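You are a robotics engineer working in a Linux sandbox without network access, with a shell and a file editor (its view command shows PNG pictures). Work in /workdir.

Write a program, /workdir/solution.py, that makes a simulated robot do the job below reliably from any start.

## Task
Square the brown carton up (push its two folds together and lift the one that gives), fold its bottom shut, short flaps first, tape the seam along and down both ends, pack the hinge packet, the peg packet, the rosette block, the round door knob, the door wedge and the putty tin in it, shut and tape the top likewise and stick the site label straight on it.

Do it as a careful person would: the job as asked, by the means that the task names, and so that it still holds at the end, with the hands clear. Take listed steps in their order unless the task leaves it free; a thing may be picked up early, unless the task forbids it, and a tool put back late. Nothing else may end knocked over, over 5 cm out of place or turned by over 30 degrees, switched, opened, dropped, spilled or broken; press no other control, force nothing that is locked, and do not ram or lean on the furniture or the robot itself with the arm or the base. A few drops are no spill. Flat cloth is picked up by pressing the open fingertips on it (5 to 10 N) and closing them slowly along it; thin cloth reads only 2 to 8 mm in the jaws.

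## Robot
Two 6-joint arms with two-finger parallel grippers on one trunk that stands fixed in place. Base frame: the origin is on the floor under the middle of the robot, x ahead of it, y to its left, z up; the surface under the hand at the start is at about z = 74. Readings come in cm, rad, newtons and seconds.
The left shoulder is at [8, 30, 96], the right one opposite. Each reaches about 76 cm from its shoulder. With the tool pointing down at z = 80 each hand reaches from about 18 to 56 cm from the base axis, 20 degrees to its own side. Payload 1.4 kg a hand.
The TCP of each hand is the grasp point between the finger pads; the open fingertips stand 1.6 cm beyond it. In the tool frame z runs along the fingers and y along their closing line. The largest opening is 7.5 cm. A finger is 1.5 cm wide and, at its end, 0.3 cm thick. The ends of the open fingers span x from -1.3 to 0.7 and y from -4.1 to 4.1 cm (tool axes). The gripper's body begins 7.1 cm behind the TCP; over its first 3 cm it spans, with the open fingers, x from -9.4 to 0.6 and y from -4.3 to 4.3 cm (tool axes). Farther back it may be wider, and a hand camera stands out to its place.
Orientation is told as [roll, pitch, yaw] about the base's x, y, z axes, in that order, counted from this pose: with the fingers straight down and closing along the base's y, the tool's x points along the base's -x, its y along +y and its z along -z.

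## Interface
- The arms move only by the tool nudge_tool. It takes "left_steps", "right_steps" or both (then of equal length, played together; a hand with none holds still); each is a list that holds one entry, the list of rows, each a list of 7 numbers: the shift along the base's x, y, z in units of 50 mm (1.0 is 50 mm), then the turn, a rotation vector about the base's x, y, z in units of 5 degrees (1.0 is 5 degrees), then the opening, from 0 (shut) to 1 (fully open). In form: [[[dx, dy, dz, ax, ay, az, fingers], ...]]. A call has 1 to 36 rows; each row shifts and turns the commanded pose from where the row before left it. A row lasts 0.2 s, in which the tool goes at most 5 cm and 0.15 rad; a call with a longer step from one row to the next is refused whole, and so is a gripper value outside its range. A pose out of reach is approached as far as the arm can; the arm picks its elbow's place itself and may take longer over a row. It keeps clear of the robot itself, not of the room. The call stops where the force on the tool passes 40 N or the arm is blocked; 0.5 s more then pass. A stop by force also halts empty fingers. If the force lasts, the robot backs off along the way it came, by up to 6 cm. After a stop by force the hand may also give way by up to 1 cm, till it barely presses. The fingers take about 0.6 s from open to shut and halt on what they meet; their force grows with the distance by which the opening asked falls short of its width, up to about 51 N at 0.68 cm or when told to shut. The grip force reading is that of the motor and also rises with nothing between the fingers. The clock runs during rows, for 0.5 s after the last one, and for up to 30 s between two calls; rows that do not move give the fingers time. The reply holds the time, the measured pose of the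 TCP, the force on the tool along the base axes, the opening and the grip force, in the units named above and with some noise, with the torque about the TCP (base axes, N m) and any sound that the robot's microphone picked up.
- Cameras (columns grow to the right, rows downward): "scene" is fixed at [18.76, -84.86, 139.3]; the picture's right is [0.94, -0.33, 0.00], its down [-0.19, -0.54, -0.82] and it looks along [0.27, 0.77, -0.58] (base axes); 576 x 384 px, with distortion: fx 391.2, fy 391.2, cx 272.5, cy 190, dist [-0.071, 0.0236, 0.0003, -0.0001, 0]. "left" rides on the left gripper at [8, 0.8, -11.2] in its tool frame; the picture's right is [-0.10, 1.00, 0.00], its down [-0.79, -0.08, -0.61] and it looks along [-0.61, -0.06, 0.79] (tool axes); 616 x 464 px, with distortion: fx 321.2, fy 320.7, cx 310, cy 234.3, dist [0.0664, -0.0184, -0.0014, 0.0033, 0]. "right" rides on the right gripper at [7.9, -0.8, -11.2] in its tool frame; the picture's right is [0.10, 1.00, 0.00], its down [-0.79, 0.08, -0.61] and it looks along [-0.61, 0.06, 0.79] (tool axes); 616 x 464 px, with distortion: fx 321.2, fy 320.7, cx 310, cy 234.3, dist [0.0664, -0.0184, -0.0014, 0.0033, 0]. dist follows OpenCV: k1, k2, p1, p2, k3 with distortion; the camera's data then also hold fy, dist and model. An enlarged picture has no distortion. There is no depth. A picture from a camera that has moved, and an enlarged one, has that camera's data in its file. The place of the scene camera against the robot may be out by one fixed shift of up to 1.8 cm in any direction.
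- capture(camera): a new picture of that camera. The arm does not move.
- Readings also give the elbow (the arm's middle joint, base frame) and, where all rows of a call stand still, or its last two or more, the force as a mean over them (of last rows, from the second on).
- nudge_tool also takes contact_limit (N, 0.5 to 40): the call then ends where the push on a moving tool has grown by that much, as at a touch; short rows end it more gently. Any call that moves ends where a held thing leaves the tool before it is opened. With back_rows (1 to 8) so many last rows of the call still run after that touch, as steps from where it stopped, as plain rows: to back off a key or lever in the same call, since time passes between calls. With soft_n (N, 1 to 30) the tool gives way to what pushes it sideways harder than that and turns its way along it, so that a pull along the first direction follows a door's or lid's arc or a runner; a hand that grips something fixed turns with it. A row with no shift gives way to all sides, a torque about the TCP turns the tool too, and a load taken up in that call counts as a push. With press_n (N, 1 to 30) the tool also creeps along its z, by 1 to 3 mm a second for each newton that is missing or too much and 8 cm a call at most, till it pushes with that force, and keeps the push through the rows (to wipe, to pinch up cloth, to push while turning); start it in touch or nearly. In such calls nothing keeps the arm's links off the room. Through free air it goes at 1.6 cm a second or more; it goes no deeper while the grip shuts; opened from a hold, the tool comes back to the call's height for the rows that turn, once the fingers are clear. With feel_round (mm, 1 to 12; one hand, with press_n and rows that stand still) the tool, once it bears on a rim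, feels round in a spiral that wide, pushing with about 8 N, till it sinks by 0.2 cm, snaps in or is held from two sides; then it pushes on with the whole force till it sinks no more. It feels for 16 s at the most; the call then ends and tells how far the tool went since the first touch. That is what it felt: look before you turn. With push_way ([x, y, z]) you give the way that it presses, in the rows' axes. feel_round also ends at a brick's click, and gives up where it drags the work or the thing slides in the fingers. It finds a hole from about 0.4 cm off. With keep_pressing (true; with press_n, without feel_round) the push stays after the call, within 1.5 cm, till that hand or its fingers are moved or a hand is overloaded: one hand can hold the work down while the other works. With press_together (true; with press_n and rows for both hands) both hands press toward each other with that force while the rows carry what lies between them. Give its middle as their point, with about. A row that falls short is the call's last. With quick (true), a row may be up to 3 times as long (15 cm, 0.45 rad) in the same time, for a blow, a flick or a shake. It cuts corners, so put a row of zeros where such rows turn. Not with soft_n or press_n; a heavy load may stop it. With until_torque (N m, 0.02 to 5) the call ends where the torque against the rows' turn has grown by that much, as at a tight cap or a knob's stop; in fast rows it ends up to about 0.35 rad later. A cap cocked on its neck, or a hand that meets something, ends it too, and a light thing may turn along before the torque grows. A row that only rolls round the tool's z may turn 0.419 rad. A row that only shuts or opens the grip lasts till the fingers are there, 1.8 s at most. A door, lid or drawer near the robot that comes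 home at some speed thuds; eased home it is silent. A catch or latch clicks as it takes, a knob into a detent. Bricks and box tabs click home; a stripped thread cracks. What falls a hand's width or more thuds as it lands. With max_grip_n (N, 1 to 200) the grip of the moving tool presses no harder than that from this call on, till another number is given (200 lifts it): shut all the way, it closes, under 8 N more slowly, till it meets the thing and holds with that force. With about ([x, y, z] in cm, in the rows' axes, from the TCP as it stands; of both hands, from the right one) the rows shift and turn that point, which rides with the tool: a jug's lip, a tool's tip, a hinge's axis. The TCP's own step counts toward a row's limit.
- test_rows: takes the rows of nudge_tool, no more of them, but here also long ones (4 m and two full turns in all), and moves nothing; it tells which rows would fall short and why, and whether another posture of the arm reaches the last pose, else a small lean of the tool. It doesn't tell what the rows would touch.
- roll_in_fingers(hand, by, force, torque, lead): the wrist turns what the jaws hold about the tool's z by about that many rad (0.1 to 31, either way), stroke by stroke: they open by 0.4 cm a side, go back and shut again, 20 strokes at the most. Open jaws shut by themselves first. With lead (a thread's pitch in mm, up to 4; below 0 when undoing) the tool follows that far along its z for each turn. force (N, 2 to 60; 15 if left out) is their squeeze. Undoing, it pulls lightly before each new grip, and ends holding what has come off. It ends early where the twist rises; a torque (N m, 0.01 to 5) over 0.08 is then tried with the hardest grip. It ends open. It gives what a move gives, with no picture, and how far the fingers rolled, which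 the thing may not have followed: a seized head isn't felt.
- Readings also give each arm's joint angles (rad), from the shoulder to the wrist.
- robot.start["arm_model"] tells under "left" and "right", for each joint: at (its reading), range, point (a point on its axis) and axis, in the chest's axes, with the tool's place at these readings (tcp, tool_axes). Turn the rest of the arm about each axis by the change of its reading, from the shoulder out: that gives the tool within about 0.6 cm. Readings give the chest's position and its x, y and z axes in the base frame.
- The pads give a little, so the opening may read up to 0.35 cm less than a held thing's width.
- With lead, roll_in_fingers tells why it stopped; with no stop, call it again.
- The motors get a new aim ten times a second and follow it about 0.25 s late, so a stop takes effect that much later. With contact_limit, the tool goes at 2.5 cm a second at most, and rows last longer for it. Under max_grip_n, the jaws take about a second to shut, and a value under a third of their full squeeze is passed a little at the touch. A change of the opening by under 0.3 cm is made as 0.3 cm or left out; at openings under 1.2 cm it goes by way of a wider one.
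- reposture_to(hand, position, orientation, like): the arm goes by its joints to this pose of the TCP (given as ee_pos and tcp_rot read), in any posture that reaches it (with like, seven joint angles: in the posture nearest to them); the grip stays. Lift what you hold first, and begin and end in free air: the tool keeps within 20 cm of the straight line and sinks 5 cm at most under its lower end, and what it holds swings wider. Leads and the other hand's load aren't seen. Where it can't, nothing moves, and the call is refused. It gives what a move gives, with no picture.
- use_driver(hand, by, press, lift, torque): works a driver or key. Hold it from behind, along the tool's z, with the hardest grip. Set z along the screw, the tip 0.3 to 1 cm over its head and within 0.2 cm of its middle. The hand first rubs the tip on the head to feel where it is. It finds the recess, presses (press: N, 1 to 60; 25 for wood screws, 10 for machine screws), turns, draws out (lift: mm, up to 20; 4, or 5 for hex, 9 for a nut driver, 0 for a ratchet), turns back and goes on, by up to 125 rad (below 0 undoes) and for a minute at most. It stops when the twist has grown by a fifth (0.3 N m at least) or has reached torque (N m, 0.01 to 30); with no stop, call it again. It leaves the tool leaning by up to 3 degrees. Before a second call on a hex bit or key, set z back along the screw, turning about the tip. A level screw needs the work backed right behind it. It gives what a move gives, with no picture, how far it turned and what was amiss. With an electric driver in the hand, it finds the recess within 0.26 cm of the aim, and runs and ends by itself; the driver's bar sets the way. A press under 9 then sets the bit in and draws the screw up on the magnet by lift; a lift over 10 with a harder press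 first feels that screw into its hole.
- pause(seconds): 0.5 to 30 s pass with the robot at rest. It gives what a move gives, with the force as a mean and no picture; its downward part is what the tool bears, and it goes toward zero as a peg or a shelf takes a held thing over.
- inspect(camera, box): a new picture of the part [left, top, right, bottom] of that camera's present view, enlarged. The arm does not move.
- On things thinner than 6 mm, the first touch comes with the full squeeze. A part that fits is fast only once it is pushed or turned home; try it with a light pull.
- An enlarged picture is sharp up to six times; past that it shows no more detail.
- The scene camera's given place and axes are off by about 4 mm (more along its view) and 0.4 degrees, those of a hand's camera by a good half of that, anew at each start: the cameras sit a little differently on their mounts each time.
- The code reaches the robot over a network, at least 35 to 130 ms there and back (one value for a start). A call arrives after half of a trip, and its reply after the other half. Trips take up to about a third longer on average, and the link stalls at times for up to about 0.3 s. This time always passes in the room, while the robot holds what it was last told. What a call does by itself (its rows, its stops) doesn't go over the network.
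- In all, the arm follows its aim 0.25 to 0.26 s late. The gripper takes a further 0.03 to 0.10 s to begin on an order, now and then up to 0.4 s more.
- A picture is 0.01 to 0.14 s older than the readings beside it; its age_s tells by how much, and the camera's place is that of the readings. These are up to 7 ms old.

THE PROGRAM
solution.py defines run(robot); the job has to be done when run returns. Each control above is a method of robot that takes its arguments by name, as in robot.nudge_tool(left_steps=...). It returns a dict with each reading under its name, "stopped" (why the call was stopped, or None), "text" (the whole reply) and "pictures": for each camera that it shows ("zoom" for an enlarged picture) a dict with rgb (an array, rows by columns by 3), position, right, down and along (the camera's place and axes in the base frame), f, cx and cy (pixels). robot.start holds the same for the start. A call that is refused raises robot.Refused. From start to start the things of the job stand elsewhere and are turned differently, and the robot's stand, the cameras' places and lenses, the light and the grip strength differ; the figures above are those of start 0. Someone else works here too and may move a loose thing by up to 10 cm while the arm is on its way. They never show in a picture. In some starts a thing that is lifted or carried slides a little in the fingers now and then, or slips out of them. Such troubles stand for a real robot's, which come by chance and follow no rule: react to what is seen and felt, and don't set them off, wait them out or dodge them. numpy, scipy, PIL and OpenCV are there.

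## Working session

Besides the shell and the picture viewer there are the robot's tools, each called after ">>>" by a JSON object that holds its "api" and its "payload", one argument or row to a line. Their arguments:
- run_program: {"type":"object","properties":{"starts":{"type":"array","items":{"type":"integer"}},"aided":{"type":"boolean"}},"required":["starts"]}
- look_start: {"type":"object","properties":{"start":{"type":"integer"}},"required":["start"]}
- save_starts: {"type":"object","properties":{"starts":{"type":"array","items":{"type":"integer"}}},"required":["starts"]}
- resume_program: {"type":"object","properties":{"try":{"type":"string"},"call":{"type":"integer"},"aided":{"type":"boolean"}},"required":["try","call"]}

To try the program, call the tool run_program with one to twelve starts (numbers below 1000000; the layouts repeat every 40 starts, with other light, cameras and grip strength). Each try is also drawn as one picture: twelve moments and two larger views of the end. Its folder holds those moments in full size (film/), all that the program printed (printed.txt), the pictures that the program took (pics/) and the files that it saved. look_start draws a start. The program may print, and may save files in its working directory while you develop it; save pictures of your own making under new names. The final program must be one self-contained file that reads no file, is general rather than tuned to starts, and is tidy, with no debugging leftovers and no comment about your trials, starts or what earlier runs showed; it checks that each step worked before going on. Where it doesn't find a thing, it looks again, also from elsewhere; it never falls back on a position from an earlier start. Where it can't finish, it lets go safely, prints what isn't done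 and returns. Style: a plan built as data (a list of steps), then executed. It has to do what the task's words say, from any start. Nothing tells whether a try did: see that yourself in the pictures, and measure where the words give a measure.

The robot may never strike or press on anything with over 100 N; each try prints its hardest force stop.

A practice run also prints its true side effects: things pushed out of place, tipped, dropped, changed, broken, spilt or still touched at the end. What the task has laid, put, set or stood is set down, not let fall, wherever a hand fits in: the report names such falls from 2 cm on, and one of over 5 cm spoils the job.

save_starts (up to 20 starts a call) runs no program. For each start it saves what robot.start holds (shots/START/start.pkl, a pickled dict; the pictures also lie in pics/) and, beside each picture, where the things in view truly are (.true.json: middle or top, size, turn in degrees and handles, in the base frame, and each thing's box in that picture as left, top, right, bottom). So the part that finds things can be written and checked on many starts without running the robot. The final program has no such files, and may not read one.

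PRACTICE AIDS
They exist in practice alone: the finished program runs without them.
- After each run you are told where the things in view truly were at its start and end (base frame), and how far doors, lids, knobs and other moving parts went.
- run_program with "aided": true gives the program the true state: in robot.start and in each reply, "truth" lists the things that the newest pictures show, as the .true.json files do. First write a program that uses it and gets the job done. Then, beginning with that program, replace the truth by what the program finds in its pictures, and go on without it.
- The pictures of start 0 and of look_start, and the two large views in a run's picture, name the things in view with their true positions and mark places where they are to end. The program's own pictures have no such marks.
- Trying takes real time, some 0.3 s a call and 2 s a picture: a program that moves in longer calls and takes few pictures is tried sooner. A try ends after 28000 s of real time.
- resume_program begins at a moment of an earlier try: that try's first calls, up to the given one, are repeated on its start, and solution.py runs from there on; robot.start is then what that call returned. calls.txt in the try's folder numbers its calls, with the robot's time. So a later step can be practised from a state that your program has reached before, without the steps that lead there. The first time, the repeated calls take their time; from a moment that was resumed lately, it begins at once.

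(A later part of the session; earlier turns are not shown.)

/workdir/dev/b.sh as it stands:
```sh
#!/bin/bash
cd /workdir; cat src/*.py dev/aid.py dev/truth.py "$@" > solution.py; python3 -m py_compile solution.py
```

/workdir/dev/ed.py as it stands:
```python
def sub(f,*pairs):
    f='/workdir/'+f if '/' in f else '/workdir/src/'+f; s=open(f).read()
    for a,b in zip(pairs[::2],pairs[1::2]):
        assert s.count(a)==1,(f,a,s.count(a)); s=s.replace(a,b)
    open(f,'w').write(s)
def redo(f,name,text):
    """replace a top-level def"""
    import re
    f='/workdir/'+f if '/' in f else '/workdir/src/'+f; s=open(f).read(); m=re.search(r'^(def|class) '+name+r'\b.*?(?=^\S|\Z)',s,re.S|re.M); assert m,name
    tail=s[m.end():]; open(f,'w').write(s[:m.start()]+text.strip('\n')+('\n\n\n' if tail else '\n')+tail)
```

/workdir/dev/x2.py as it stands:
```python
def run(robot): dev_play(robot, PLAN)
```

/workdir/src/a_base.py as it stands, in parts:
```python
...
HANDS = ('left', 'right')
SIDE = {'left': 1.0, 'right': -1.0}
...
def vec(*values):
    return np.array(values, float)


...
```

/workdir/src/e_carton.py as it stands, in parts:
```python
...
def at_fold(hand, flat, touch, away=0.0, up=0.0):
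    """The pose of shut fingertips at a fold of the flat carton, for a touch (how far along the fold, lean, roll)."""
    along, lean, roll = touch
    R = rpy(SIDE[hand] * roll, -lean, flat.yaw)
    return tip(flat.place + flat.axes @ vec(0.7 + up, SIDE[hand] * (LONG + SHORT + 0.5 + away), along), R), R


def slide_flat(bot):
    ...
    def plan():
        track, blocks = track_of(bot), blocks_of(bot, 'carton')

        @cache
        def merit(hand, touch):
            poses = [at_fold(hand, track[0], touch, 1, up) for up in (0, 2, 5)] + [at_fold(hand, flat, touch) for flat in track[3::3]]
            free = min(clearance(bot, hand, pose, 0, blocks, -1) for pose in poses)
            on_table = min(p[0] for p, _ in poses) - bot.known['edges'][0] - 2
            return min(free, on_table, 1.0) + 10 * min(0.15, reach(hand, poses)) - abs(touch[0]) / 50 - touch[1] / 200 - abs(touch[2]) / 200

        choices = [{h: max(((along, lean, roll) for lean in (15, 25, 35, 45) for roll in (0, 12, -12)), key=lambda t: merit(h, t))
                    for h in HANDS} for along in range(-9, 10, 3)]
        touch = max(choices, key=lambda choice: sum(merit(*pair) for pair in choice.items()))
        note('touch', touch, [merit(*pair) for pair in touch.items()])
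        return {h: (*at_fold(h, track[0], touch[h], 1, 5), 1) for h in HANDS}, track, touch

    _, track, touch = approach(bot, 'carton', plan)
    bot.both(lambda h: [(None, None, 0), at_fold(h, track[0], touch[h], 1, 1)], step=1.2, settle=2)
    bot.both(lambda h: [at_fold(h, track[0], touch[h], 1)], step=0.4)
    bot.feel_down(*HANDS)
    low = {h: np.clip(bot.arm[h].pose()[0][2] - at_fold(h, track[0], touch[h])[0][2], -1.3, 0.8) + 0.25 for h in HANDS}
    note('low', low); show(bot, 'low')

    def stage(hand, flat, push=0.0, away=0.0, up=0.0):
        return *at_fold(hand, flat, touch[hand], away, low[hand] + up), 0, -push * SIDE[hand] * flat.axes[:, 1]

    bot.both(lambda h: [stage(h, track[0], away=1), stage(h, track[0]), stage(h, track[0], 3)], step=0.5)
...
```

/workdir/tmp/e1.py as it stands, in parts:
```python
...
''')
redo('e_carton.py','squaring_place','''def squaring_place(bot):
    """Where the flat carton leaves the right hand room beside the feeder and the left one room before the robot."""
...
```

```bash
cd /workdir; cp -r src src_old4; python3 - <<'E'
import sys; sys.path.insert(0,'dev')
from ed import *
sub('e_carton.py', "vec(0.7 + up, SIDE[hand]", "vec(up, SIDE[hand]",
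 "at_fold(hand, track[0], touch, 1, up) for up in (0, 2, 5)] + [at_fold(hand, flat, touch) for flat in track[3::3]]",
 "at_fold(hand, track[0], touch, 1, up) for up in (0.7, 3, 6)] + [at_fold(hand, flat, touch, 0, 0.7) for flat in track[3::3]]",
 "at_fold(h, track[0], touch[h], 1, 5), 1) for h in HANDS}", "at_fold(h, track[0], touch[h], 1, 6), 1) for h in HANDS}",
 "at_fold(h, track[0], touch[h], 1, 1)], step=1.2, settle=2)", "at_fold(h, track[0], touch[h], 1, 1.7)], step=1.2, settle=2)",
 "[at_fold(h, track[0], touch[h], 1)], step=0.4)", "[at_fold(h, track[0], touch[h], 1, 0.3)], step=0.4)")
E
dev/b.sh dev/x2.py; grep -h "^low" runs/115_*/log.txt | head -20
```

```text
low {'left': -0.8705060626331402, 'right': -0.9597969515142779}
low -0.55 12.16
low {'left': -1.05, 'right': -1.05}
low -0.58 11.66
low {'left': -0.8228399160048951, 'right': -1.0446862328728344}
low {'left': -0.9665802406091757, 'right': -0.9343796823253854}
low -0.52 11.41
low {'left': -0.670840499665573, 'right': -0.46573132837704634}
low -0.13 12.48
low {'left': -1.05, 'right': -0.9852815536458053}
low -0.75 13.28
low {'left': -0.5891815213637841, 'right': -0.7298035967945253}
low -0.33 11.35
low {'left': -0.7816401544784526, 'right': -0.7676539343763693}
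low -0.44 11.52
low {'left': -0.7715158535128523, 'right': -0.6486933359216636}
low -0.34 12.64
```

>>> {"api": "run_program", "payload": {
  "starts": [61,62,65,67,40,57,44,45],
  "aided": true
}}

```text
start 61: the program ran to its end; ended at 1452 s after 709 calls; force stops 0; side effects: none; picture: runs/116_start61/film.png
truly, at the start (base frame, cm): brown carton middle [45.7, 0.4, 74.2], turned -103.0 degrees; hinge packet middle [59.2, 24.1, 75.4], turned -45.0 degrees; brown carton inside top [41.3, 1.5, 82.8], turned -103.0 degrees; peg packet middle [27.5, 40.8, 75.7], turned 69.0 degrees; rosette block middle [39.1, 23.0, 75.2], turned -76.0 degrees; round door knob middle [48.4, 27.0, 75.9], turned 121.0 degrees; door wedge middle [43.8, 42.5, 75.5], turned -118.0 degrees; putty tin middle [59.1, 35.7, 75.7], turned -91.0 degrees; site label middle [38.1, -53.4, 81.5], turned -91.0 degrees; brown carton back bottom flap middle [32.7, -14.0, 75.2], turned to 0.0 degrees (shut 90.0, open 0.0); brown carton front bottom flap middle [36.5, 2.6, 74.2], turned to 0.0 degrees (shut 90.0, open 0.0); brown carton left bottom flap middle [37.7, 5.9, 74.9], turned to 0.0 degrees (shut 90.0, open 0.0); brown carton right bottom flap middle [32.3, -17.5, 74.5], turned to -0.0 degrees (shut 90.0, open 0.0); brown carton back wall middle [41.8, -16.1, 75.2], turned to 178.0 degrees (shut 90.0, open 0.0); brown carton left wall middle [46.5, 3.9, 74.9], turned to 2.0 degrees (shut 90.0, open 0.0); brown carton right wall middle [41.0, -19.5, 74.5], turned to 2.0 degrees (shut 90.0, open 0.0)
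truly, at the end (base frame, cm): brown carton middle [50.4, -5.8, 79.2], turned -92.0 degrees; site label middle [37.6, -4.1, 84.5], turned -2.0 degrees; label feeder middle [40.7, -53.5, 77.7], turned -91.0 degrees; blue tape gun middle [42.6, -38.1, 76.9], turned 4.0 degrees; brown carton right wall middle [41.2, -17.8, 79.2], turned to 89.1 degrees (shut 90.0, open 0.0); brown carton right top flap middle [41.3, -13.5, 83.8], turned to 92.1 degrees (shut 90.0, open 0.0); brown carton right bottom flap middle [41.3, -13.5, 74.5], turned to 89.7 degrees (shut 90.0, open 0.0); brown carton back top flap middle [37.3, -5.6, 84.3], turned to 90.2 degrees (shut 90.0, open 0.0); brown carton back wall middle [33.0, -5.4, 79.2], turned to 90.9 degrees (shut 90.0, open 0.0); brown carton front top flap middle [46.0, -5.6, 84.3], turned to 90.1 degrees (shut 90.0, open 0.0)
truly, parts that move: brown carton back bottom flap turns from 90 (shut) to 0 (open) degrees: 0 at the start, -2.2 to 90.5 on the way, 90 at the end; brown carton front bottom flap turns from 90 (shut) to 0 (open) degrees: 0 at the start, -0.1 to 90.5 on the way, 90 at the end; brown carton left bottom flap turns from 90 (shut) to 0 (open) degrees: 0 at the start, 0 to 162.8 on the way, 89.7 at the end; brown carton right bottom flap turns from 90 (shut) to 0 (open) degrees: -0 at the start, -1.3 to 163.1 on the way, 89.7 at the end; brown carton back wall turns from 90 (shut) to 0 (open) degrees: 178 at the start, 45 to 178 on the way, 90.9 at the end; brown carton left wall turns from 90 (shut) to 0 (open) degrees: 2 at the start, 2 to 135 on the way, 89.1 at the end; brown carton right wall turns from 90 (shut) to 0 (open) degrees: 2 at the start, 2 to 135 on the way, 89.1 at the end; brown carton back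 top flap turns from 90 (shut) to 0 (open) degrees: 0 at the start, -1.1 to 90.4 on the way, 90.2 at the end
Trying again to fold the top shut and tape its seam: a short flap stands in the way of the long ones.

start 62: the program ran to its end; ended at 1414 s after 779 calls; force stops 0; side effects: none; picture: runs/116_start62/film.png
truly, at the start (base frame, cm): brown carton middle [47.1, 1.4, 74.2], turned -97.0 degrees; hinge packet middle [41.7, 24.5, 75.4], turned -31.0 degrees; brown carton inside top [42.7, 1.9, 82.8], turned -97.0 degrees; peg packet middle [41.4, 39.2, 75.7], turned 99.0 degrees; rosette block middle [53.9, 31.0, 75.2], turned -66.0 degrees; round door knob middle [72.1, 23.1, 75.9], turned -94.0 degrees; door wedge middle [71.3, 33.0, 75.5], turned 173.0 degrees; putty tin middle [56.5, 40.9, 75.7], turned 75.0 degrees; site label middle [52.5, -53.5, 81.5], turned -72.0 degrees; brown carton back bottom flap middle [35.7, -14.4, 75.2], turned to 0.0 degrees (shut 90.0, open 0.0); brown carton front bottom flap middle [37.8, 2.5, 74.2], turned to 0.0 degrees (shut 90.0, open 0.0); brown carton left bottom flap middle [38.6, 5.9, 74.9], turned to 0.0 degrees (shut 90.0, open 0.0); brown carton right bottom flap middle [35.7, -17.9, 74.5], turned to -0.0 degrees (shut 90.0, open 0.0); brown carton back wall middle [45.0, -15.5, 75.2], turned to 178.0 degrees (shut 90.0, open 0.0); brown carton left wall middle [47.5, 4.9, 74.9], turned to 2.0 degrees (shut 90.0, open 0.0); brown carton right wall middle [44.6, -19.0, 74.5], turned to 2.0 degrees (shut 90.0, open 0.0)
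truly, at the end (base frame, cm): brown carton middle [51.1, -2.1, 79.2], turned -86.0 degrees; site label middle [38.1, -3.3, 84.5], turned 4.0 degrees; brown carton right wall middle [43.2, -15.0, 79.2], turned to 88.8 degrees (shut 90.0, open 0.0); brown carton right top flap middle [42.8, -10.7, 83.6], turned to 93.7 degrees (shut 90.0, open 0.0); label feeder middle [55.0, -52.7, 77.7], turned -73.0 degrees; brown carton back top flap middle [38.1, -3.3, 84.3], turned to 90.2 degrees (shut 90.0, open 0.0); brown carton right bottom flap middle [42.8, -10.7, 74.5], turned to 89.7 degrees (shut 90.0, open 0.0); brown carton back wall middle [33.8, -3.5, 79.2], turned to 91.2 degrees (shut 90.0, open 0.0); blue tape gun middle [59.1, -33.5, 76.9], turned 11.0 degrees; brown carton front top flap middle [46.8, -2.4, 84.3], turned to 90.1 degrees (shut 90.0, open 0.0)
truly, parts that move: brown carton back bottom flap turns from 90 (shut) to 0 (open) degrees: 0 at the start, -2.4 to 90.4 on the way, 90 at the end; brown carton front bottom flap turns from 90 (shut) to 0 (open) degrees: 0 at the start, -0.1 to 90.5 on the way, 90 at the end; brown carton left bottom flap turns from 90 (shut) to 0 (open) degrees: 0 at the start, 0 to 164.4 on the way, 89.7 at the end; brown carton right bottom flap turns from 90 (shut) to 0 (open) degrees: -0 at the start, -0.9 to 163.5 on the way, 89.7 at the end; brown carton back wall turns from 90 (shut) to 0 (open) degrees: 178 at the start, 45 to 178 on the way, 91.2 at the end; brown carton left wall turns from 90 (shut) to 0 (open) degrees: 2 at the start, 2 to 131 on the way, 88.8 at the end; brown carton right wall turns from 90 (shut) to 0 (open) degrees: 2 at the start, 2 to 135 on the way, 88.8 at the end; brown carton back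 top flap turns from 90 (shut) to 0 (open) degrees: 0 at the start, -1.3 to 90.4 on the way, 90.2 at the end
Trying again to pack thing 1 of 6: the rosette block has slipped from the fingers.

start 65: the program ran to its end; ended at 1302 s after 660 calls; force stops 0; side effects: none; picture: runs/116_start65/film.png
truly, at the start (base frame, cm): brown carton middle [43.2, 1.7, 74.2], turned -65.0 degrees; hinge packet middle [70.1, 26.4, 75.4], turned -50.0 degrees; brown carton inside top [39.1, -0.2, 82.8], turned -65.0 degrees; peg packet middle [47.4, 32.6, 75.7], turned -178.0 degrees; rosette block middle [46.5, 22.1, 75.2], turned -108.0 degrees; round door knob middle [36.4, 37.7, 75.9], turned -37.0 degrees; door wedge middle [57.1, 19.2, 75.5], turned 11.0 degrees; putty tin middle [57.3, 35.9, 75.7], turned -143.0 degrees; site label middle [36.9, -51.4, 81.5], turned -107.0 degrees; brown carton left bottom flap middle [33.5, 1.1, 74.9], turned to 0.0 degrees (shut 90.0, open 0.0); brown carton front bottom flap middle [34.7, -2.3, 74.2], turned to 0.0 degrees (shut 90.0, open 0.0); brown carton back bottom flap middle [41.8, -17.7, 75.2], turned to 0.0 degrees (shut 90.0, open 0.0); brown carton left wall middle [41.7, 4.9, 74.9], turned to 2.0 degrees (shut 90.0, open 0.0); brown carton right bottom flap middle [43.6, -20.7, 74.5], turned to -0.0 degrees (shut 90.0, open 0.0); brown carton left top flap middle [49.9, 8.6, 74.9], turned to 0.0 degrees (shut 90.0, open 0.0); brown carton back wall middle [50.3, -13.8, 75.2], turned to 178.0 degrees (shut 90.0, open 0.0)
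truly, at the end (base frame, cm): brown carton middle [49.8, -5.1, 79.2], turned -93.0 degrees; site label middle [36.6, -4.3, 84.5], turned -1.0 degrees; label feeder middle [39.3, -52.1, 77.7], turned -107.0 degrees; brown carton right wall middle [40.4, -17.0, 79.2], turned to 88.8 degrees (shut 90.0, open 0.0); brown carton right top flap middle [40.6, -12.7, 83.7], turned to 93.4 degrees (shut 90.0, open 0.0); blue tape gun middle [53.6, -33.2, 76.9], turned -10.0 degrees; brown carton right bottom flap middle [40.6, -12.7, 74.5], turned to 89.7 degrees (shut 90.0, open 0.0); brown carton back top flap middle [36.7, -4.7, 84.3], turned to 90.1 degrees (shut 90.0, open 0.0); brown carton back wall middle [32.4, -4.5, 79.2], turned to 91.2 degrees (shut 90.0, open 0.0); brown carton left wall middle [41.8, 7.4, 79.2], turned to 88.8 degrees (shut 90.0, open 0.0); brown carton front top flap middle [45.5, -4.9, 84.3], turned to 90.1 degrees (shut 90.0, open 0.0)
truly, parts that move: brown carton left bottom flap turns from 90 (shut) to 0 (open) degrees: 0 at the start, 0 to 163.6 on the way, 89.7 at the end; brown carton front bottom flap turns from 90 (shut) to 0 (open) degrees: 0 at the start, -0.2 to 90.5 on the way, 90 at the end; brown carton back bottom flap turns from 90 (shut) to 0 (open) degrees: 0 at the start, -2 to 90.4 on the way, 90 at the end; brown carton left wall turns from 90 (shut) to 0 (open) degrees: 2 at the start, 2 to 130.9 on the way, 88.8 at the end; brown carton right bottom flap turns from 90 (shut) to 0 (open) degrees: -0 at the start, -0.6 to 163.7 on the way, 89.7 at the end; brown carton left top flap turns from 90 (shut) to 0 (open) degrees: 0 at the start, 0 to 140.7 on the way, 90.7 at the end; brown carton back wall turns from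 90 (shut) to 0 (open) degrees: 178 at the start, 45 to 178 on the way, 91.2 at the end; brown carton front top flap turns from 90 (shut) to 0 (open) degrees: 0 at the start, -1.2 to 90.3 on the way, 90.1 at the end

start 67: the program ran to its end; ended at 670 s after 278 calls; force stops 0; side effects: none; picture: runs/116_start67/film.png
truly, at the start (base frame, cm): brown carton middle [40.9, 11.7, 74.2], turned -56.0 degrees; hinge packet middle [30.3, 33.4, 75.4], turned -100.0 degrees; brown carton inside top [37.2, 9.2, 82.8], turned -56.0 degrees; peg packet middle [29.6, 48.6, 75.7], turned 91.0 degrees; rosette block middle [49.3, 48.2, 75.2], turned -153.0 degrees; round door knob middle [43.1, 36.0, 75.9], turned 43.0 degrees; door wedge middle [55.7, 40.3, 75.5], turned 10.0 degrees; putty tin middle [65.1, 44.5, 75.7], turned 170.0 degrees; site label middle [40.9, -41.3, 81.5], turned -88.0 degrees; brown carton left bottom flap middle [31.5, 9.6, 74.9], turned to 0.0 degrees (shut 90.0, open 0.0); brown carton front bottom flap middle [33.1, 6.5, 74.2], turned to 0.0 degrees (shut 90.0, open 0.0); brown carton left wall middle [39.0, 14.6, 74.9], turned to 2.0 degrees (shut 90.0, open 0.0); brown carton back bottom flap middle [42.6, -7.6, 75.2], turned to 0.0 degrees (shut 90.0, open 0.0); brown carton back wall middle [50.4, -2.4, 75.2], turned to 178.0 degrees (shut 90.0, open 0.0); brown carton left top flap middle [46.4, 19.7, 74.9], turned to 0.0 degrees (shut 90.0, open 0.0); brown carton front top flap middle [48.7, 17.0, 74.2], turned to 0.0 degrees (shut 90.0, open 0.0)
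truly, at the end (base frame, cm): brown carton middle [60.4, -1.2, 78.2], turned 92.0 degrees; hinge packet middle [30.3, 33.4, 75.4], turned -100.0 degrees; peg packet middle [29.6, 48.6, 75.7], turned 91.0 degrees; rosette block middle [49.3, 48.2, 75.2], turned -153.0 degrees; round door knob middle [43.1, 36.0, 75.9], turned 43.0 degrees; door wedge middle [55.7, 40.3, 75.5], turned 10.0 degrees; putty tin middle [65.1, 44.5, 75.7], turned 170.0 degrees; site label middle [40.9, -41.3, 81.5], turned -88.0 degrees; brown carton right top flap middle [62.1, 11.2, 90.6], turned to 1.4 degrees (shut 90.0, open 0.0); brown carton front top flap middle [55.1, -1.4, 86.0], turned to 0.7 degrees (shut 90.0, open 0.0); brown carton right wall middle [67.2, 11.4, 83.2], turned to 88.1 degrees (shut 90.0, open 0.0); brown carton back top flap middle [69.3, -0.4, 95.9], turned to -0.3 degrees (shut 90.0, open 0.0); brown carton right bottom flap middle [69.9, 7.2, 79.7], turned to 94.0 degrees (shut 90.0, open 0.0); brown carton left top flap middle [62.7, -13.1, 90.6], turned to -0.2 degrees (shut 90.0, open 0.0)
truly, parts that move: brown carton left bottom flap turns from 90 (shut) to 0 (open) degrees: 0 at the start, -1.1 to 163.1 on the way, 93.4 at the end; brown carton front bottom flap turns from 90 (shut) to 0 (open) degrees: 0 at the start, -0.9 to 90.5 on the way, 90.4 at the end; brown carton left wall turns from 90 (shut) to 0 (open) degrees: 2 at the start, 2 to 132.1 on the way, 88.1 at the end; brown carton back bottom flap turns from 90 (shut) to 0 (open) degrees: 0 at the start, -1.5 to 90.5 on the way, 90.4 at the end; brown carton back wall turns from 90 (shut) to 0 (open) degrees: 178 at the start, 45 to 178 on the way, 91.9 at the end; brown carton left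 top flap turns from 90 (shut) to 0 (open) degrees: 0 at the start, -0.2 to 0 on the way, -0.2 at the end; brown carton front top flap turns from 90 (shut) to 0 (open) degrees: 0 at the start, 0 to 1.6 on the way, 0.7 at the end; brown carton back top flap turns from 90 (shut) to 0 (open) degrees: 0 at the start, -0.7 to 1.4 on the way, -0.3 at the end
Trying again to turn the carton over: the carton is not found.
Trying again to turn the carton over: the carton is not found.

start 40: the program ran to its end; ended at 240 s after 134 calls; force stops 3, the hardest at 44 N; side effects: site tape gun is still touched; picture: runs/116_start40/film.png
truly, at the start (base frame, cm): brown carton middle [43.5, 4.0, 74.2], turned -90.0 degrees; hinge packet middle [35.1, 28.1, 75.4], turned -179.0 degrees; brown carton inside top [39.0, 4.0, 82.8], turned -90.0 degrees; peg packet middle [32.9, 41.0, 75.7], turned -21.0 degrees; rosette block middle [62.6, 12.4, 75.2], turned -23.0 degrees; round door knob middle [46.6, 30.4, 75.9], turned 103.0 degrees; door wedge middle [59.4, 23.2, 75.5], turned -88.0 degrees; putty tin middle [63.4, 35.5, 75.7], turned -34.0 degrees; site label middle [42.0, -50.0, 81.5], turned -90.0 degrees; brown carton back bottom flap middle [34.1, -13.0, 75.2], turned to 0.0 degrees (shut 90.0, open 0.0); brown carton front bottom flap middle [34.1, 4.0, 74.2], turned to 0.0 degrees (shut 90.0, open 0.0); brown carton left bottom flap middle [34.5, 7.5, 74.9], turned to 0.0 degrees (shut 90.0, open 0.0); brown carton right bottom flap middle [34.5, -16.5, 74.5], turned to -0.0 degrees (shut 90.0, open 0.0); brown carton back wall middle [43.5, -13.0, 75.2], turned to 178.0 degrees (shut 90.0, open 0.0); brown carton left wall middle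 [43.5, 7.5, 74.9], turned to 2.0 degrees (shut 90.0, open 0.0); brown carton right wall middle [43.5, -16.5, 74.5], turned to 2.0 degrees (shut 90.0, open 0.0)
truly, at the end (base frame, cm): hinge packet middle [35.1, 28.1, 75.4], turned -179.0 degrees; brown carton inside top [39.0, 4.0, 82.8], turned -90.0 degrees; peg packet middle [32.9, 41.0, 75.7], turned -21.0 degrees; rosette block middle [62.6, 12.4, 75.2], turned -23.0 degrees; round door knob middle [46.6, 30.4, 75.9], turned 103.0 degrees; door wedge middle [59.4, 23.2, 75.5], turned -88.0 degrees; putty tin middle [63.4, 35.5, 75.7], turned -34.0 degrees; site label middle [42.0, -50.0, 81.5], turned -90.0 degrees; label feeder middle [44.6, -50.0, 77.7], turned -90.0 degrees; blue tape gun middle [42.6, -41.6, 85.0], turned 40.0 degrees; brown carton right bottom flap middle [34.5, -16.5, 74.5], turned to -0.0 degrees (shut 90.0, open 0.0); brown carton right wall middle [43.5, -16.5, 74.5], turned to 2.0 degrees (shut 90.0, open 0.0); brown carton back bottom flap middle [34.1, -13.0, 75.2], turned to 0.0 degrees (shut 90.0, open 0.0); brown carton back wall middle [43.5, -13.0, 75.2], turned to 178.0 degrees (shut 90.0, open 0.0); brown carton back top flap middle [52.9, -13.0, 75.2], turned to 0.0 degrees (shut 90.0, open 0.0); brown carton left bottom flap middle [34.5, 7.5, 74.9], turned to 0.0 degrees (shut 90.0, open 0.0)
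truly, parts that move: brown carton back bottom flap turns from 90 (shut) to 0 (open) degrees: 0 at the start, 0 to 0 on the way, 0 at the end; brown carton front bottom flap turns from 90 (shut) to 0 (open) degrees: 0 at the start, 0 to 0 on the way, 0 at the end; brown carton left bottom flap turns from 90 (shut) to 0 (open) degrees: 0 at the start, 0 to 0 on the way, 0 at the end; brown carton right bottom flap turns from 90 (shut) to 0 (open) degrees: -0 at the start, -0 to -0 on the way, -0 at the end; brown carton back wall turns from 90 (shut) to 0 (open) degrees: 178 at the start, 178 to 178 on the way, 178 at the end; brown carton left wall turns from 90 (shut) to 0 (open) degrees: 2 at the start, 2 to 2 on the way, 2 at the end; brown carton right wall turns from 90 (shut) to 0 (open) degrees: 2 at the start, 2 to 2 on the way, 2 at the end; brown carton back top flap turns from 90 (shut) to 0 (open) degrees: 0 at the start, 0 to 0 on the way, 0 at the end
Trying again to lay the tape gun ready: a move was stopped.
Trying again to lay the tape gun ready: a move was stopped.

start 57: the program ran to its end; ended at 1481 s after 748 calls; force stops 0; side effects: none; picture: runs/116_start57/film.png
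truly, at the start (base frame, cm): brown carton middle [36.7, 9.1, 74.2], turned -63.0 degrees; hinge packet middle [36.5, 28.3, 75.4], turned -95.0 degrees; brown carton inside top [32.7, 7.0, 82.8], turned -63.0 degrees; peg packet middle [28.6, 39.9, 75.7], turned 96.0 degrees; rosette block middle [36.7, 47.2, 75.2], turned 48.0 degrees; round door knob middle [62.1, 17.8, 75.9], turned 61.0 degrees; door wedge middle [56.4, 28.1, 75.5], turned -165.0 degrees; putty tin middle [56.9, 39.3, 75.7], turned 82.0 degrees; site label middle [33.2, -46.9, 81.5], turned -122.0 degrees; brown carton front bottom flap middle [28.3, 4.8, 74.2], turned to 0.0 degrees (shut 90.0, open 0.0); brown carton left bottom flap middle [27.1, 8.1, 74.9], turned to 0.0 degrees (shut 90.0, open 0.0); brown carton back bottom flap middle [36.1, -10.3, 75.2], turned to 0.0 degrees (shut 90.0, open 0.0); brown carton left wall middle [35.1, 12.2, 74.9], turned to 2.0 degrees (shut 90.0, open 0.0); brown carton back wall middle [44.4, -6.1, 75.2], turned to 178.0 degrees (shut 90.0, open 0.0); brown carton left top flap middle [43.1, 16.3, 74.9], turned to 0.0 degrees (shut 90.0, open 0.0); brown carton front top flap middle [45.1, 13.3, 74.2], turned to 0.0 degrees (shut 90.0, open 0.0)
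truly, at the end (base frame, cm): brown carton middle [49.1, -4.1, 79.2], turned -91.0 degrees; site label middle [35.8, -3.1, 84.5], turned 0.0 degrees; label feeder middle [35.4, -48.3, 77.7], turned -122.0 degrees; brown carton right wall middle [40.3, -16.3, 79.2], turned to 88.9 degrees (shut 90.0, open 0.0); brown carton right top flap middle [40.3, -12.0, 83.6], turned to 93.6 degrees (shut 90.0, open 0.0); blue tape gun middle [50.7, -27.9, 76.9], turned 3.0 degrees; brown carton back top flap middle [36.0, -4.3, 84.3], turned to 90.1 degrees (shut 90.0, open 0.0); brown carton back wall middle [31.7, -4.2, 79.2], turned to 91.1 degrees (shut 90.0, open 0.0); brown carton left wall middle [40.5, 8.0, 79.2], turned to 88.9 degrees (shut 90.0, open 0.0); brown carton front top flap middle [44.8, -4.1, 84.3], turned to 90.1 degrees (shut 90.0, open 0.0); brown carton left top flap middle [40.6, 3.7, 83.9], turned to 89.9 degrees (shut 90.0, open 0.0)
truly, parts that move: brown carton front bottom flap turns from 90 (shut) to 0 (open) degrees: 0 at the start, -0.6 to 90.4 on the way, 90 at the end; brown carton left bottom flap turns from 90 (shut) to 0 (open) degrees: 0 at the start, 0 to 164.2 on the way, 89.7 at the end; brown carton back bottom flap turns from 90 (shut) to 0 (open) degrees: 0 at the start, -2.2 to 90.4 on the way, 90 at the end; brown carton left wall turns from 90 (shut) to 0 (open) degrees: 2 at the start, 2 to 131.7 on the way, 88.9 at the end; brown carton back wall turns from 90 (shut) to 0 (open) degrees: 178 at the start, 45 to 178 on the way, 91.1 at the end; brown carton left top flap turns from 90 (shut) to 0 (open) degrees: 0 at the start, 0 to 140.7 on the way, 89.9 at the end; brown carton front top flap turns from 90 (shut) to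 0 (open) degrees: 0 at the start, -0.9 to 90.3 on the way, 90.1 at the end; brown carton back top flap turns from 90 (shut) to 0 (open) degrees: 0 at the start, -1.1 to 90.3 on the way, 90.1 at the end
Trying again to pack thing 6 of 6: the round door knob is not in the fingers.

start 44: the program ran to its end; ended at 1364 s after 709 calls; force stops 0; side effects: none; picture: runs/116_start44/film.png
truly, at the start (base frame, cm): brown carton middle [43.5, 9.0, 74.2], turned -90.0 degrees; hinge packet middle [33.0, 27.0, 75.4], turned -2.0 degrees; brown carton inside top [39.0, 9.0, 82.8], turned -90.0 degrees; peg packet middle [54.7, 45.6, 75.7], turned 99.0 degrees; rosette block middle [44.4, 44.9, 75.2], turned 128.0 degrees; round door knob middle [63.0, 40.1, 75.9], turned -90.0 degrees; door wedge middle [30.7, 42.6, 75.5], turned 96.0 degrees; putty tin middle [61.6, 13.4, 75.7], turned -26.0 degrees; site label middle [42.0, -45.0, 81.5], turned -90.0 degrees; label feeder middle [44.6, -45.0, 77.7], turned -90.0 degrees; brown carton left bottom flap middle [34.5, 12.5, 74.9], turned to 0.0 degrees (shut 90.0, open 0.0); blue tape gun middle [45.9, -30.3, 76.9], turned 5.0 degrees; brown carton front bottom flap middle [34.1, 9.0, 74.2], turned to 0.0 degrees (shut 90.0, open 0.0); brown carton left wall middle [43.5, 12.5, 74.9], turned to 2.0 degrees (shut 90.0, open 0.0); brown carton left top flap middle [52.5, 12.5, 74.9], turned to 0.0 degrees (shut 90.0, open 0.0); brown carton right bottom flap middle [34.5, -11.5, 74.5], turned to -0.0 degrees (shut 90.0, open 0.0)
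truly, at the end (base frame, cm): brown carton middle [50.6, -6.5, 79.2], turned -94.0 degrees; site label middle [37.6, -5.0, 84.5], turned -5.0 degrees; label feeder middle [44.6, -45.0, 77.7], turned -90.0 degrees; brown carton right wall middle [40.9, -18.2, 79.2], turned to 88.7 degrees (shut 90.0, open 0.0); blue tape gun middle [46.6, -30.4, 76.9], turned 10.0 degrees; brown carton right top flap middle [41.2, -13.9, 83.7], turned to 93.1 degrees (shut 90.0, open 0.0); brown carton right bottom flap middle [41.2, -13.9, 74.5], turned to 89.7 degrees (shut 90.0, open 0.0); brown carton back top flap middle [37.5, -5.9, 84.3], turned to 90.1 degrees (shut 90.0, open 0.0); brown carton back wall middle [33.2, -5.6, 79.2], turned to 91.3 degrees (shut 90.0, open 0.0); brown carton front top flap middle [46.3, -6.2, 84.3], turned to 90.1 degrees (shut 90.0, open 0.0)
truly, parts that move: brown carton left bottom flap turns from 90 (shut) to 0 (open) degrees: 0 at the start, -0.8 to 162.6 on the way, 89.7 at the end; brown carton front bottom flap turns from 90 (shut) to 0 (open) degrees: 0 at the start, -1.6 to 90.4 on the way, 90 at the end; brown carton left wall turns from 90 (shut) to 0 (open) degrees: 2 at the start, 2 to 132 on the way, 88.7 at the end; brown carton left top flap turns from 90 (shut) to 0 (open) degrees: 0 at the start, 0 to 140.7 on the way, 90.2 at the end; brown carton right bottom flap turns from 90 (shut) to 0 (open) degrees: -0 at the start, -0.9 to 165.6 on the way, 89.7 at the end; brown carton back bottom flap turns from 90 (shut) to 0 (open) degrees: 0 at the start, -1.6 to 90.5 on the way, 90 at the end; brown carton back wall turns from 90 (shut) to 0 (open) degrees: 178 at the start, 45 to 178 on the way, 91.3 at the end; brown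 carton right wall turns from 90 (shut) to 0 (open) degrees: 2 at the start, 2 to 135 on the way, 88.7 at the end
Trying again to clear the work place: the fingers have come down on the putty tin.

start 45: the program ran to its end; ended at 1497 s after 798 calls; force stops 0; side effects: site pegs broken; picture: runs/116_start45/film.png
truly, at the start (base frame, cm): brown carton middle [46.5, 27.8, 74.2], turned -86.0 degrees; hinge packet middle [51.2, 57.0, 75.4], turned 30.0 degrees; brown carton inside top [42.1, 27.4, 82.8], turned -86.0 degrees; peg packet middle [31.3, 47.6, 75.7], turned -11.0 degrees; rosette block middle [37.3, 61.1, 75.2], turned -152.0 degrees; round door knob middle [40.0, 46.9, 75.9], turned -90.0 degrees; door wedge middle [51.2, 46.8, 75.5], turned 162.0 degrees; putty tin middle [67.3, 41.1, 75.7], turned 4.0 degrees; site label middle [41.3, -31.4, 81.5], turned -93.0 degrees; brown carton back bottom flap middle [38.4, 10.1, 75.2], turned to 0.0 degrees (shut 90.0, open 0.0); brown carton left bottom flap middle [37.3, 30.6, 74.9], turned to 0.0 degrees (shut 90.0, open 0.0); brown carton front bottom flap middle [37.2, 27.1, 74.2], turned to 0.0 degrees (shut 90.0, open 0.0); brown carton left wall middle [46.3, 31.3, 74.9], turned to 2.0 degrees (shut 90.0, open 0.0); brown carton back wall middle [47.7, 10.8, 75.2], turned to 178.0 degrees (shut 90.0, open 0.0); blue tape gun middle [46.8, -11.6, 76.9], turned -4.0 degrees; brown carton left top flap middle [55.2, 31.9, 74.9], turned to 0.0 degrees (shut 90.0, open 0.0)
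truly, at the end (base frame, cm): brown carton middle [50.9, 11.2, 79.2], turned -89.0 degrees; site label middle [38.2, 10.4, 84.5], turned 1.0 degrees; label feeder middle [43.9, -31.5, 77.7], turned -93.0 degrees; brown carton left wall middle [41.9, 23.0, 79.2], turned to 88.7 degrees (shut 90.0, open 0.0); brown carton left top flap middle [42.1, 18.7, 83.9], turned to 89.9 degrees (shut 90.0, open 0.0); brown carton back top flap middle [37.8, 10.6, 84.3], turned to 90.2 degrees (shut 90.0, open 0.0); brown carton back wall middle [33.5, 10.5, 79.2], turned to 91.3 degrees (shut 90.0, open 0.0); brown carton front top flap middle [46.5, 11.1, 84.3], turned to 90.1 degrees (shut 90.0, open 0.0); blue tape gun middle [47.5, -10.9, 76.9], turned -5.0 degrees
truly, parts that move: brown carton back bottom flap turns from 90 (shut) to 0 (open) degrees: 0 at the start, -2.6 to 90.5 on the way, 90 at the end; brown carton left bottom flap turns from 90 (shut) to 0 (open) degrees: 0 at the start, -0.3 to 162.4 on the way, 89.7 at the end; brown carton front bottom flap turns from 90 (shut) to 0 (open) degrees: 0 at the start, -0.5 to 90.4 on the way, 90 at the end; brown carton left wall turns from 90 (shut) to 0 (open) degrees: 2 at the start, 2 to 132 on the way, 88.7 at the end; brown carton back wall turns from 90 (shut) to 0 (open) degrees: 178 at the start, 45 to 178 on the way, 91.3 at the end; brown carton left top flap turns from 90 (shut) to 0 (open) degrees: 0 at the start, 0 to 140.7 on the way, 89.9 at the end; brown carton front top flap turns from 90 (shut) to 0 (open) degrees: 0 at the start, -0.6 to 90.3 on the way, 90.1 at the end; brown carton back top flap turns from 90 (shut) to 0 (open) degrees: 0 at the start, -1 to 90.4 on the way, 90.2 at the end
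Trying again to pack thing 2 of 6: the door wedge has slipped from the fingers.
Trying again to pack thing 3 of 6: the peg packet has slipped from the fingers.
```

```bash
cd /workdir; cut -c1-260 runs/116_start40/log.txt | head -50; cat runs/116_start40/lag.txt | cut -c1-200 | head
```

```text
== 0 calibrate t=54.3 call=35 cpu=10 mb=311
tf [-1.82 -0.04  0.37] edges [ 22. -69.  56.]
   seen xy=[41.7 -4.3] yaw=0 skew=-88 up=[0 0 0 0] m=0.12[  0.63   0.99 582.02] | err [0. 0.] 0 sk 0 fl [0 0 0 0] lo [0 0 0 0]
   seen feeder [ 40.9 -49.9] 2 m=-0.04[  0.18   0.86 172.7 ] | err [-0.6 -0.1] 2
   seen feeder [ 40.7 -49.9] 1 m=-0.07[  0.15   0.94 224.84] | err [-0.8 -0.1] 1
   seen feeder [ 15.1 -28.7] 1 m=-0.04[ 0.19  0.78 98.8 ] | err [-26.4  21.1] 0
== 1 take_stock t=173.9 call=103 cpu=73 mb=683
   seen gun [ 44.3 -34.9] 4 m=0.09[ 0.51  0.78 65.97] | err [0.  0.2] -1
park 5.0 [ 41.85 -40.95  76.9 ] 42
   seen gun [ 44.9 -35. ] 5 m=0.08[ 0.38  0.8  40.48] | err [0.6 0. ] -0
   <taken> t=215  centre err [-0.6  0.3  0. ] rot [ 0. -0.  0.]
   <over> t=221  centre err [-0.7  0.1  0.8] rot [ 0. -1. -0.]
   !! t=223 stopped in row 4 (right hand): the force on the tool passed its limit at 43 N (the readings are from after the stop); the commanded pose is now the measured one || stopped in row 4 (right hand): the force on the tool passed its limit at 43 N (the r
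FAILED in 2 park_gun t=223 call=117 Trouble('a move was stopped')  | send:294 < send:2458 < move:338 < go:376 < lay_gun:1704 < park_gun:1727
[fail] t=223 l p=[25.9 40.9 98.8] dp=[0. 0. 0.] dR=[0. 0. 0.] P=[0. 0. 0.] op=7.5 q=[-24 -15 115  65  91 -19] lag=[0 0 0 0 0 0]
[fail] t=223 r p=[ 37.6 -47.2  83.1] dp=[0. 0. 0.] dR=[0. 0. 0.] P=[ 0.5  0.1 -2.4] op=2.19 q=[-32  23 111  38  69 -71] lag=[0 0 0 0 0 0]
   <over> t=230  centre err [-0.9  0.2  1.8] rot [ 1. -8.  0.]
   !! t=231 stopped in row 4 (right hand): the force on the tool passed its limit at 42 N (the readings are from after the stop); the commanded pose is now the measured one || stopped in row 4 (right hand): the force on the tool passed its limit at 42 N (the r
FAILED in -1 recover t=231 call=125 Trouble('a move was stopped')  | send:294 < send:2458 < move:338 < go:376 < lay_gun:1704 < lay_gun_by:1873 < let_go:2299 < recover:2307
[fail] t=231 l p=[25.9 40.9 98.8] dp=[0. 0. 0.] dR=[0. 0. 0.] P=[0. 0. 0.] op=7.5 q=[-24 -15 115  65  91 -19] lag=[0 0 0 0 0 0]
[fail] t=231 r p=[ 37.4 -46.9  83.7] dp=[0. 0. 0.] dR=[0. 0. 0.] P=[ 0.5  0.2 -2.4] op=2.19 q=[-32  22 111  39  69 -70] lag=[0 0 0 0 0 0]
   <over> t=238  centre err [-0.7 -0.   2.1] rot [ 1. -8.  0.]
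   !! t=240 stopped in row 3 (right hand): the force on the tool passed its limit at 44 N (the readings are from after the stop); the commanded pose is now the measured one || stopped in row 3 (right hand): the force on the tool passed its limit at 44 N (the r
FAILED in -1 recover t=240 call=133 Trouble('a move was stopped')  | send:294 < send:2458 < move:338 < go:376 < lay_gun:1704 < lay_gun_by:1873 < let_go:2299 < recover:2307
[fail] t=240 l p=[25.9 40.9 98.8] dp=[0. 0. 0.] dR=[0. 0. 0.] P=[0. 0. 0.] op=7.5 q=[-24 -15 115  65  91 -19] lag=[0 0 0 0 0 0]
[fail] t=240 r p=[ 37.6 -46.9  83.5] dp=[0. 0. 0.] dR=[0. 0. 0.] P=[ 0.5  0.2 -2.4] op=2.19 q=[-31  23 110  40  69 -71] lag=[0 0 0 0 0 0]
GAVE UP lay the tape gun ready Trouble('a move was stopped')
113 t=217.2 park_gun right dp=3.4 dR=5.6 [-0.4 -2.7 -2.  -0.9 -0.8  0.5] [-14.   7. 120.  24.  85. -16.] [0.0, 0.0, -5.6] 
115 t=220.4 park_gun right dp=4.3 dR=2.0 [ 0.8  5.8  2.4 -8.6 -1.2 -0.5] [-31.  27. 113.  28.  70. -72.] [-7.1, -1.7, 24.6] 
116 t=221.4 park_gun right dp=5.9 dR=2.5 [ 2.2  7.9  3.5 -9.9  1.2  0.3] [-29.  30. 115.  26.  72. -70.] [-13.0, -3.1, 34.3] 
117 t=222.7 park_gun right dp=8.5 dR=2.8 [  2.2  11.5   5.2 -15.3   0.9  -0.3] [-29.  34. 116.  20.  72. -70.] [-11.0, -1.8, 31.0] stopped in row 4 (right hand): the force on the tool passed 
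119 t=224.4 recover right dp=9.3 dR=3.4 [  2.2  12.8   5.5 -16.    0.8  -0.4] [-29.  34. 116.  20.  72. -70.] [-0.7, 0.1, 4.6] 
122 t=227.8 recover right dp=2.7 dR=3.8 [ 0.1 -2.2 -2.1  1.1 -1.4 -0.6] [-30.  19. 105.  43.  71. -71.] [0.4, -0.1, -6.4] 
123 t=229.0 recover right dp=4.0 dR=1.4 [ 0.6  5.3  2.7 -8.5 -0.9 -0.2] [-30.  27. 113.  29.  71. -71.] [-6.5, -1.7, 22.9] 
124 t=230.0 recover right dp=5.5 dR=2.1 [ 1.3  7.4  3.5 -9.3  0.5 -0. ] [-29.  30. 115.  26.  72. -70.] [-9.4, -2.2, 31.5] 
125 t=231.4 recover right dp=9.2 dR=3.0 [  1.4  12.8   5.3 -15.6   0.5  -0.4] [-29.  34. 117.  20.  72. -70.] [0.2, 0.4, 7.7] stopped in row 4 (right hand): the force on the tool passed 
127 t=233.1 recover right dp=9.2 dR=3.0 [  1.4  12.9   5.4 -15.7   0.5  -0.4] [-29.  34. 117.  20.  72. -70.] [-0.8, 0.8, 5.7] 
```

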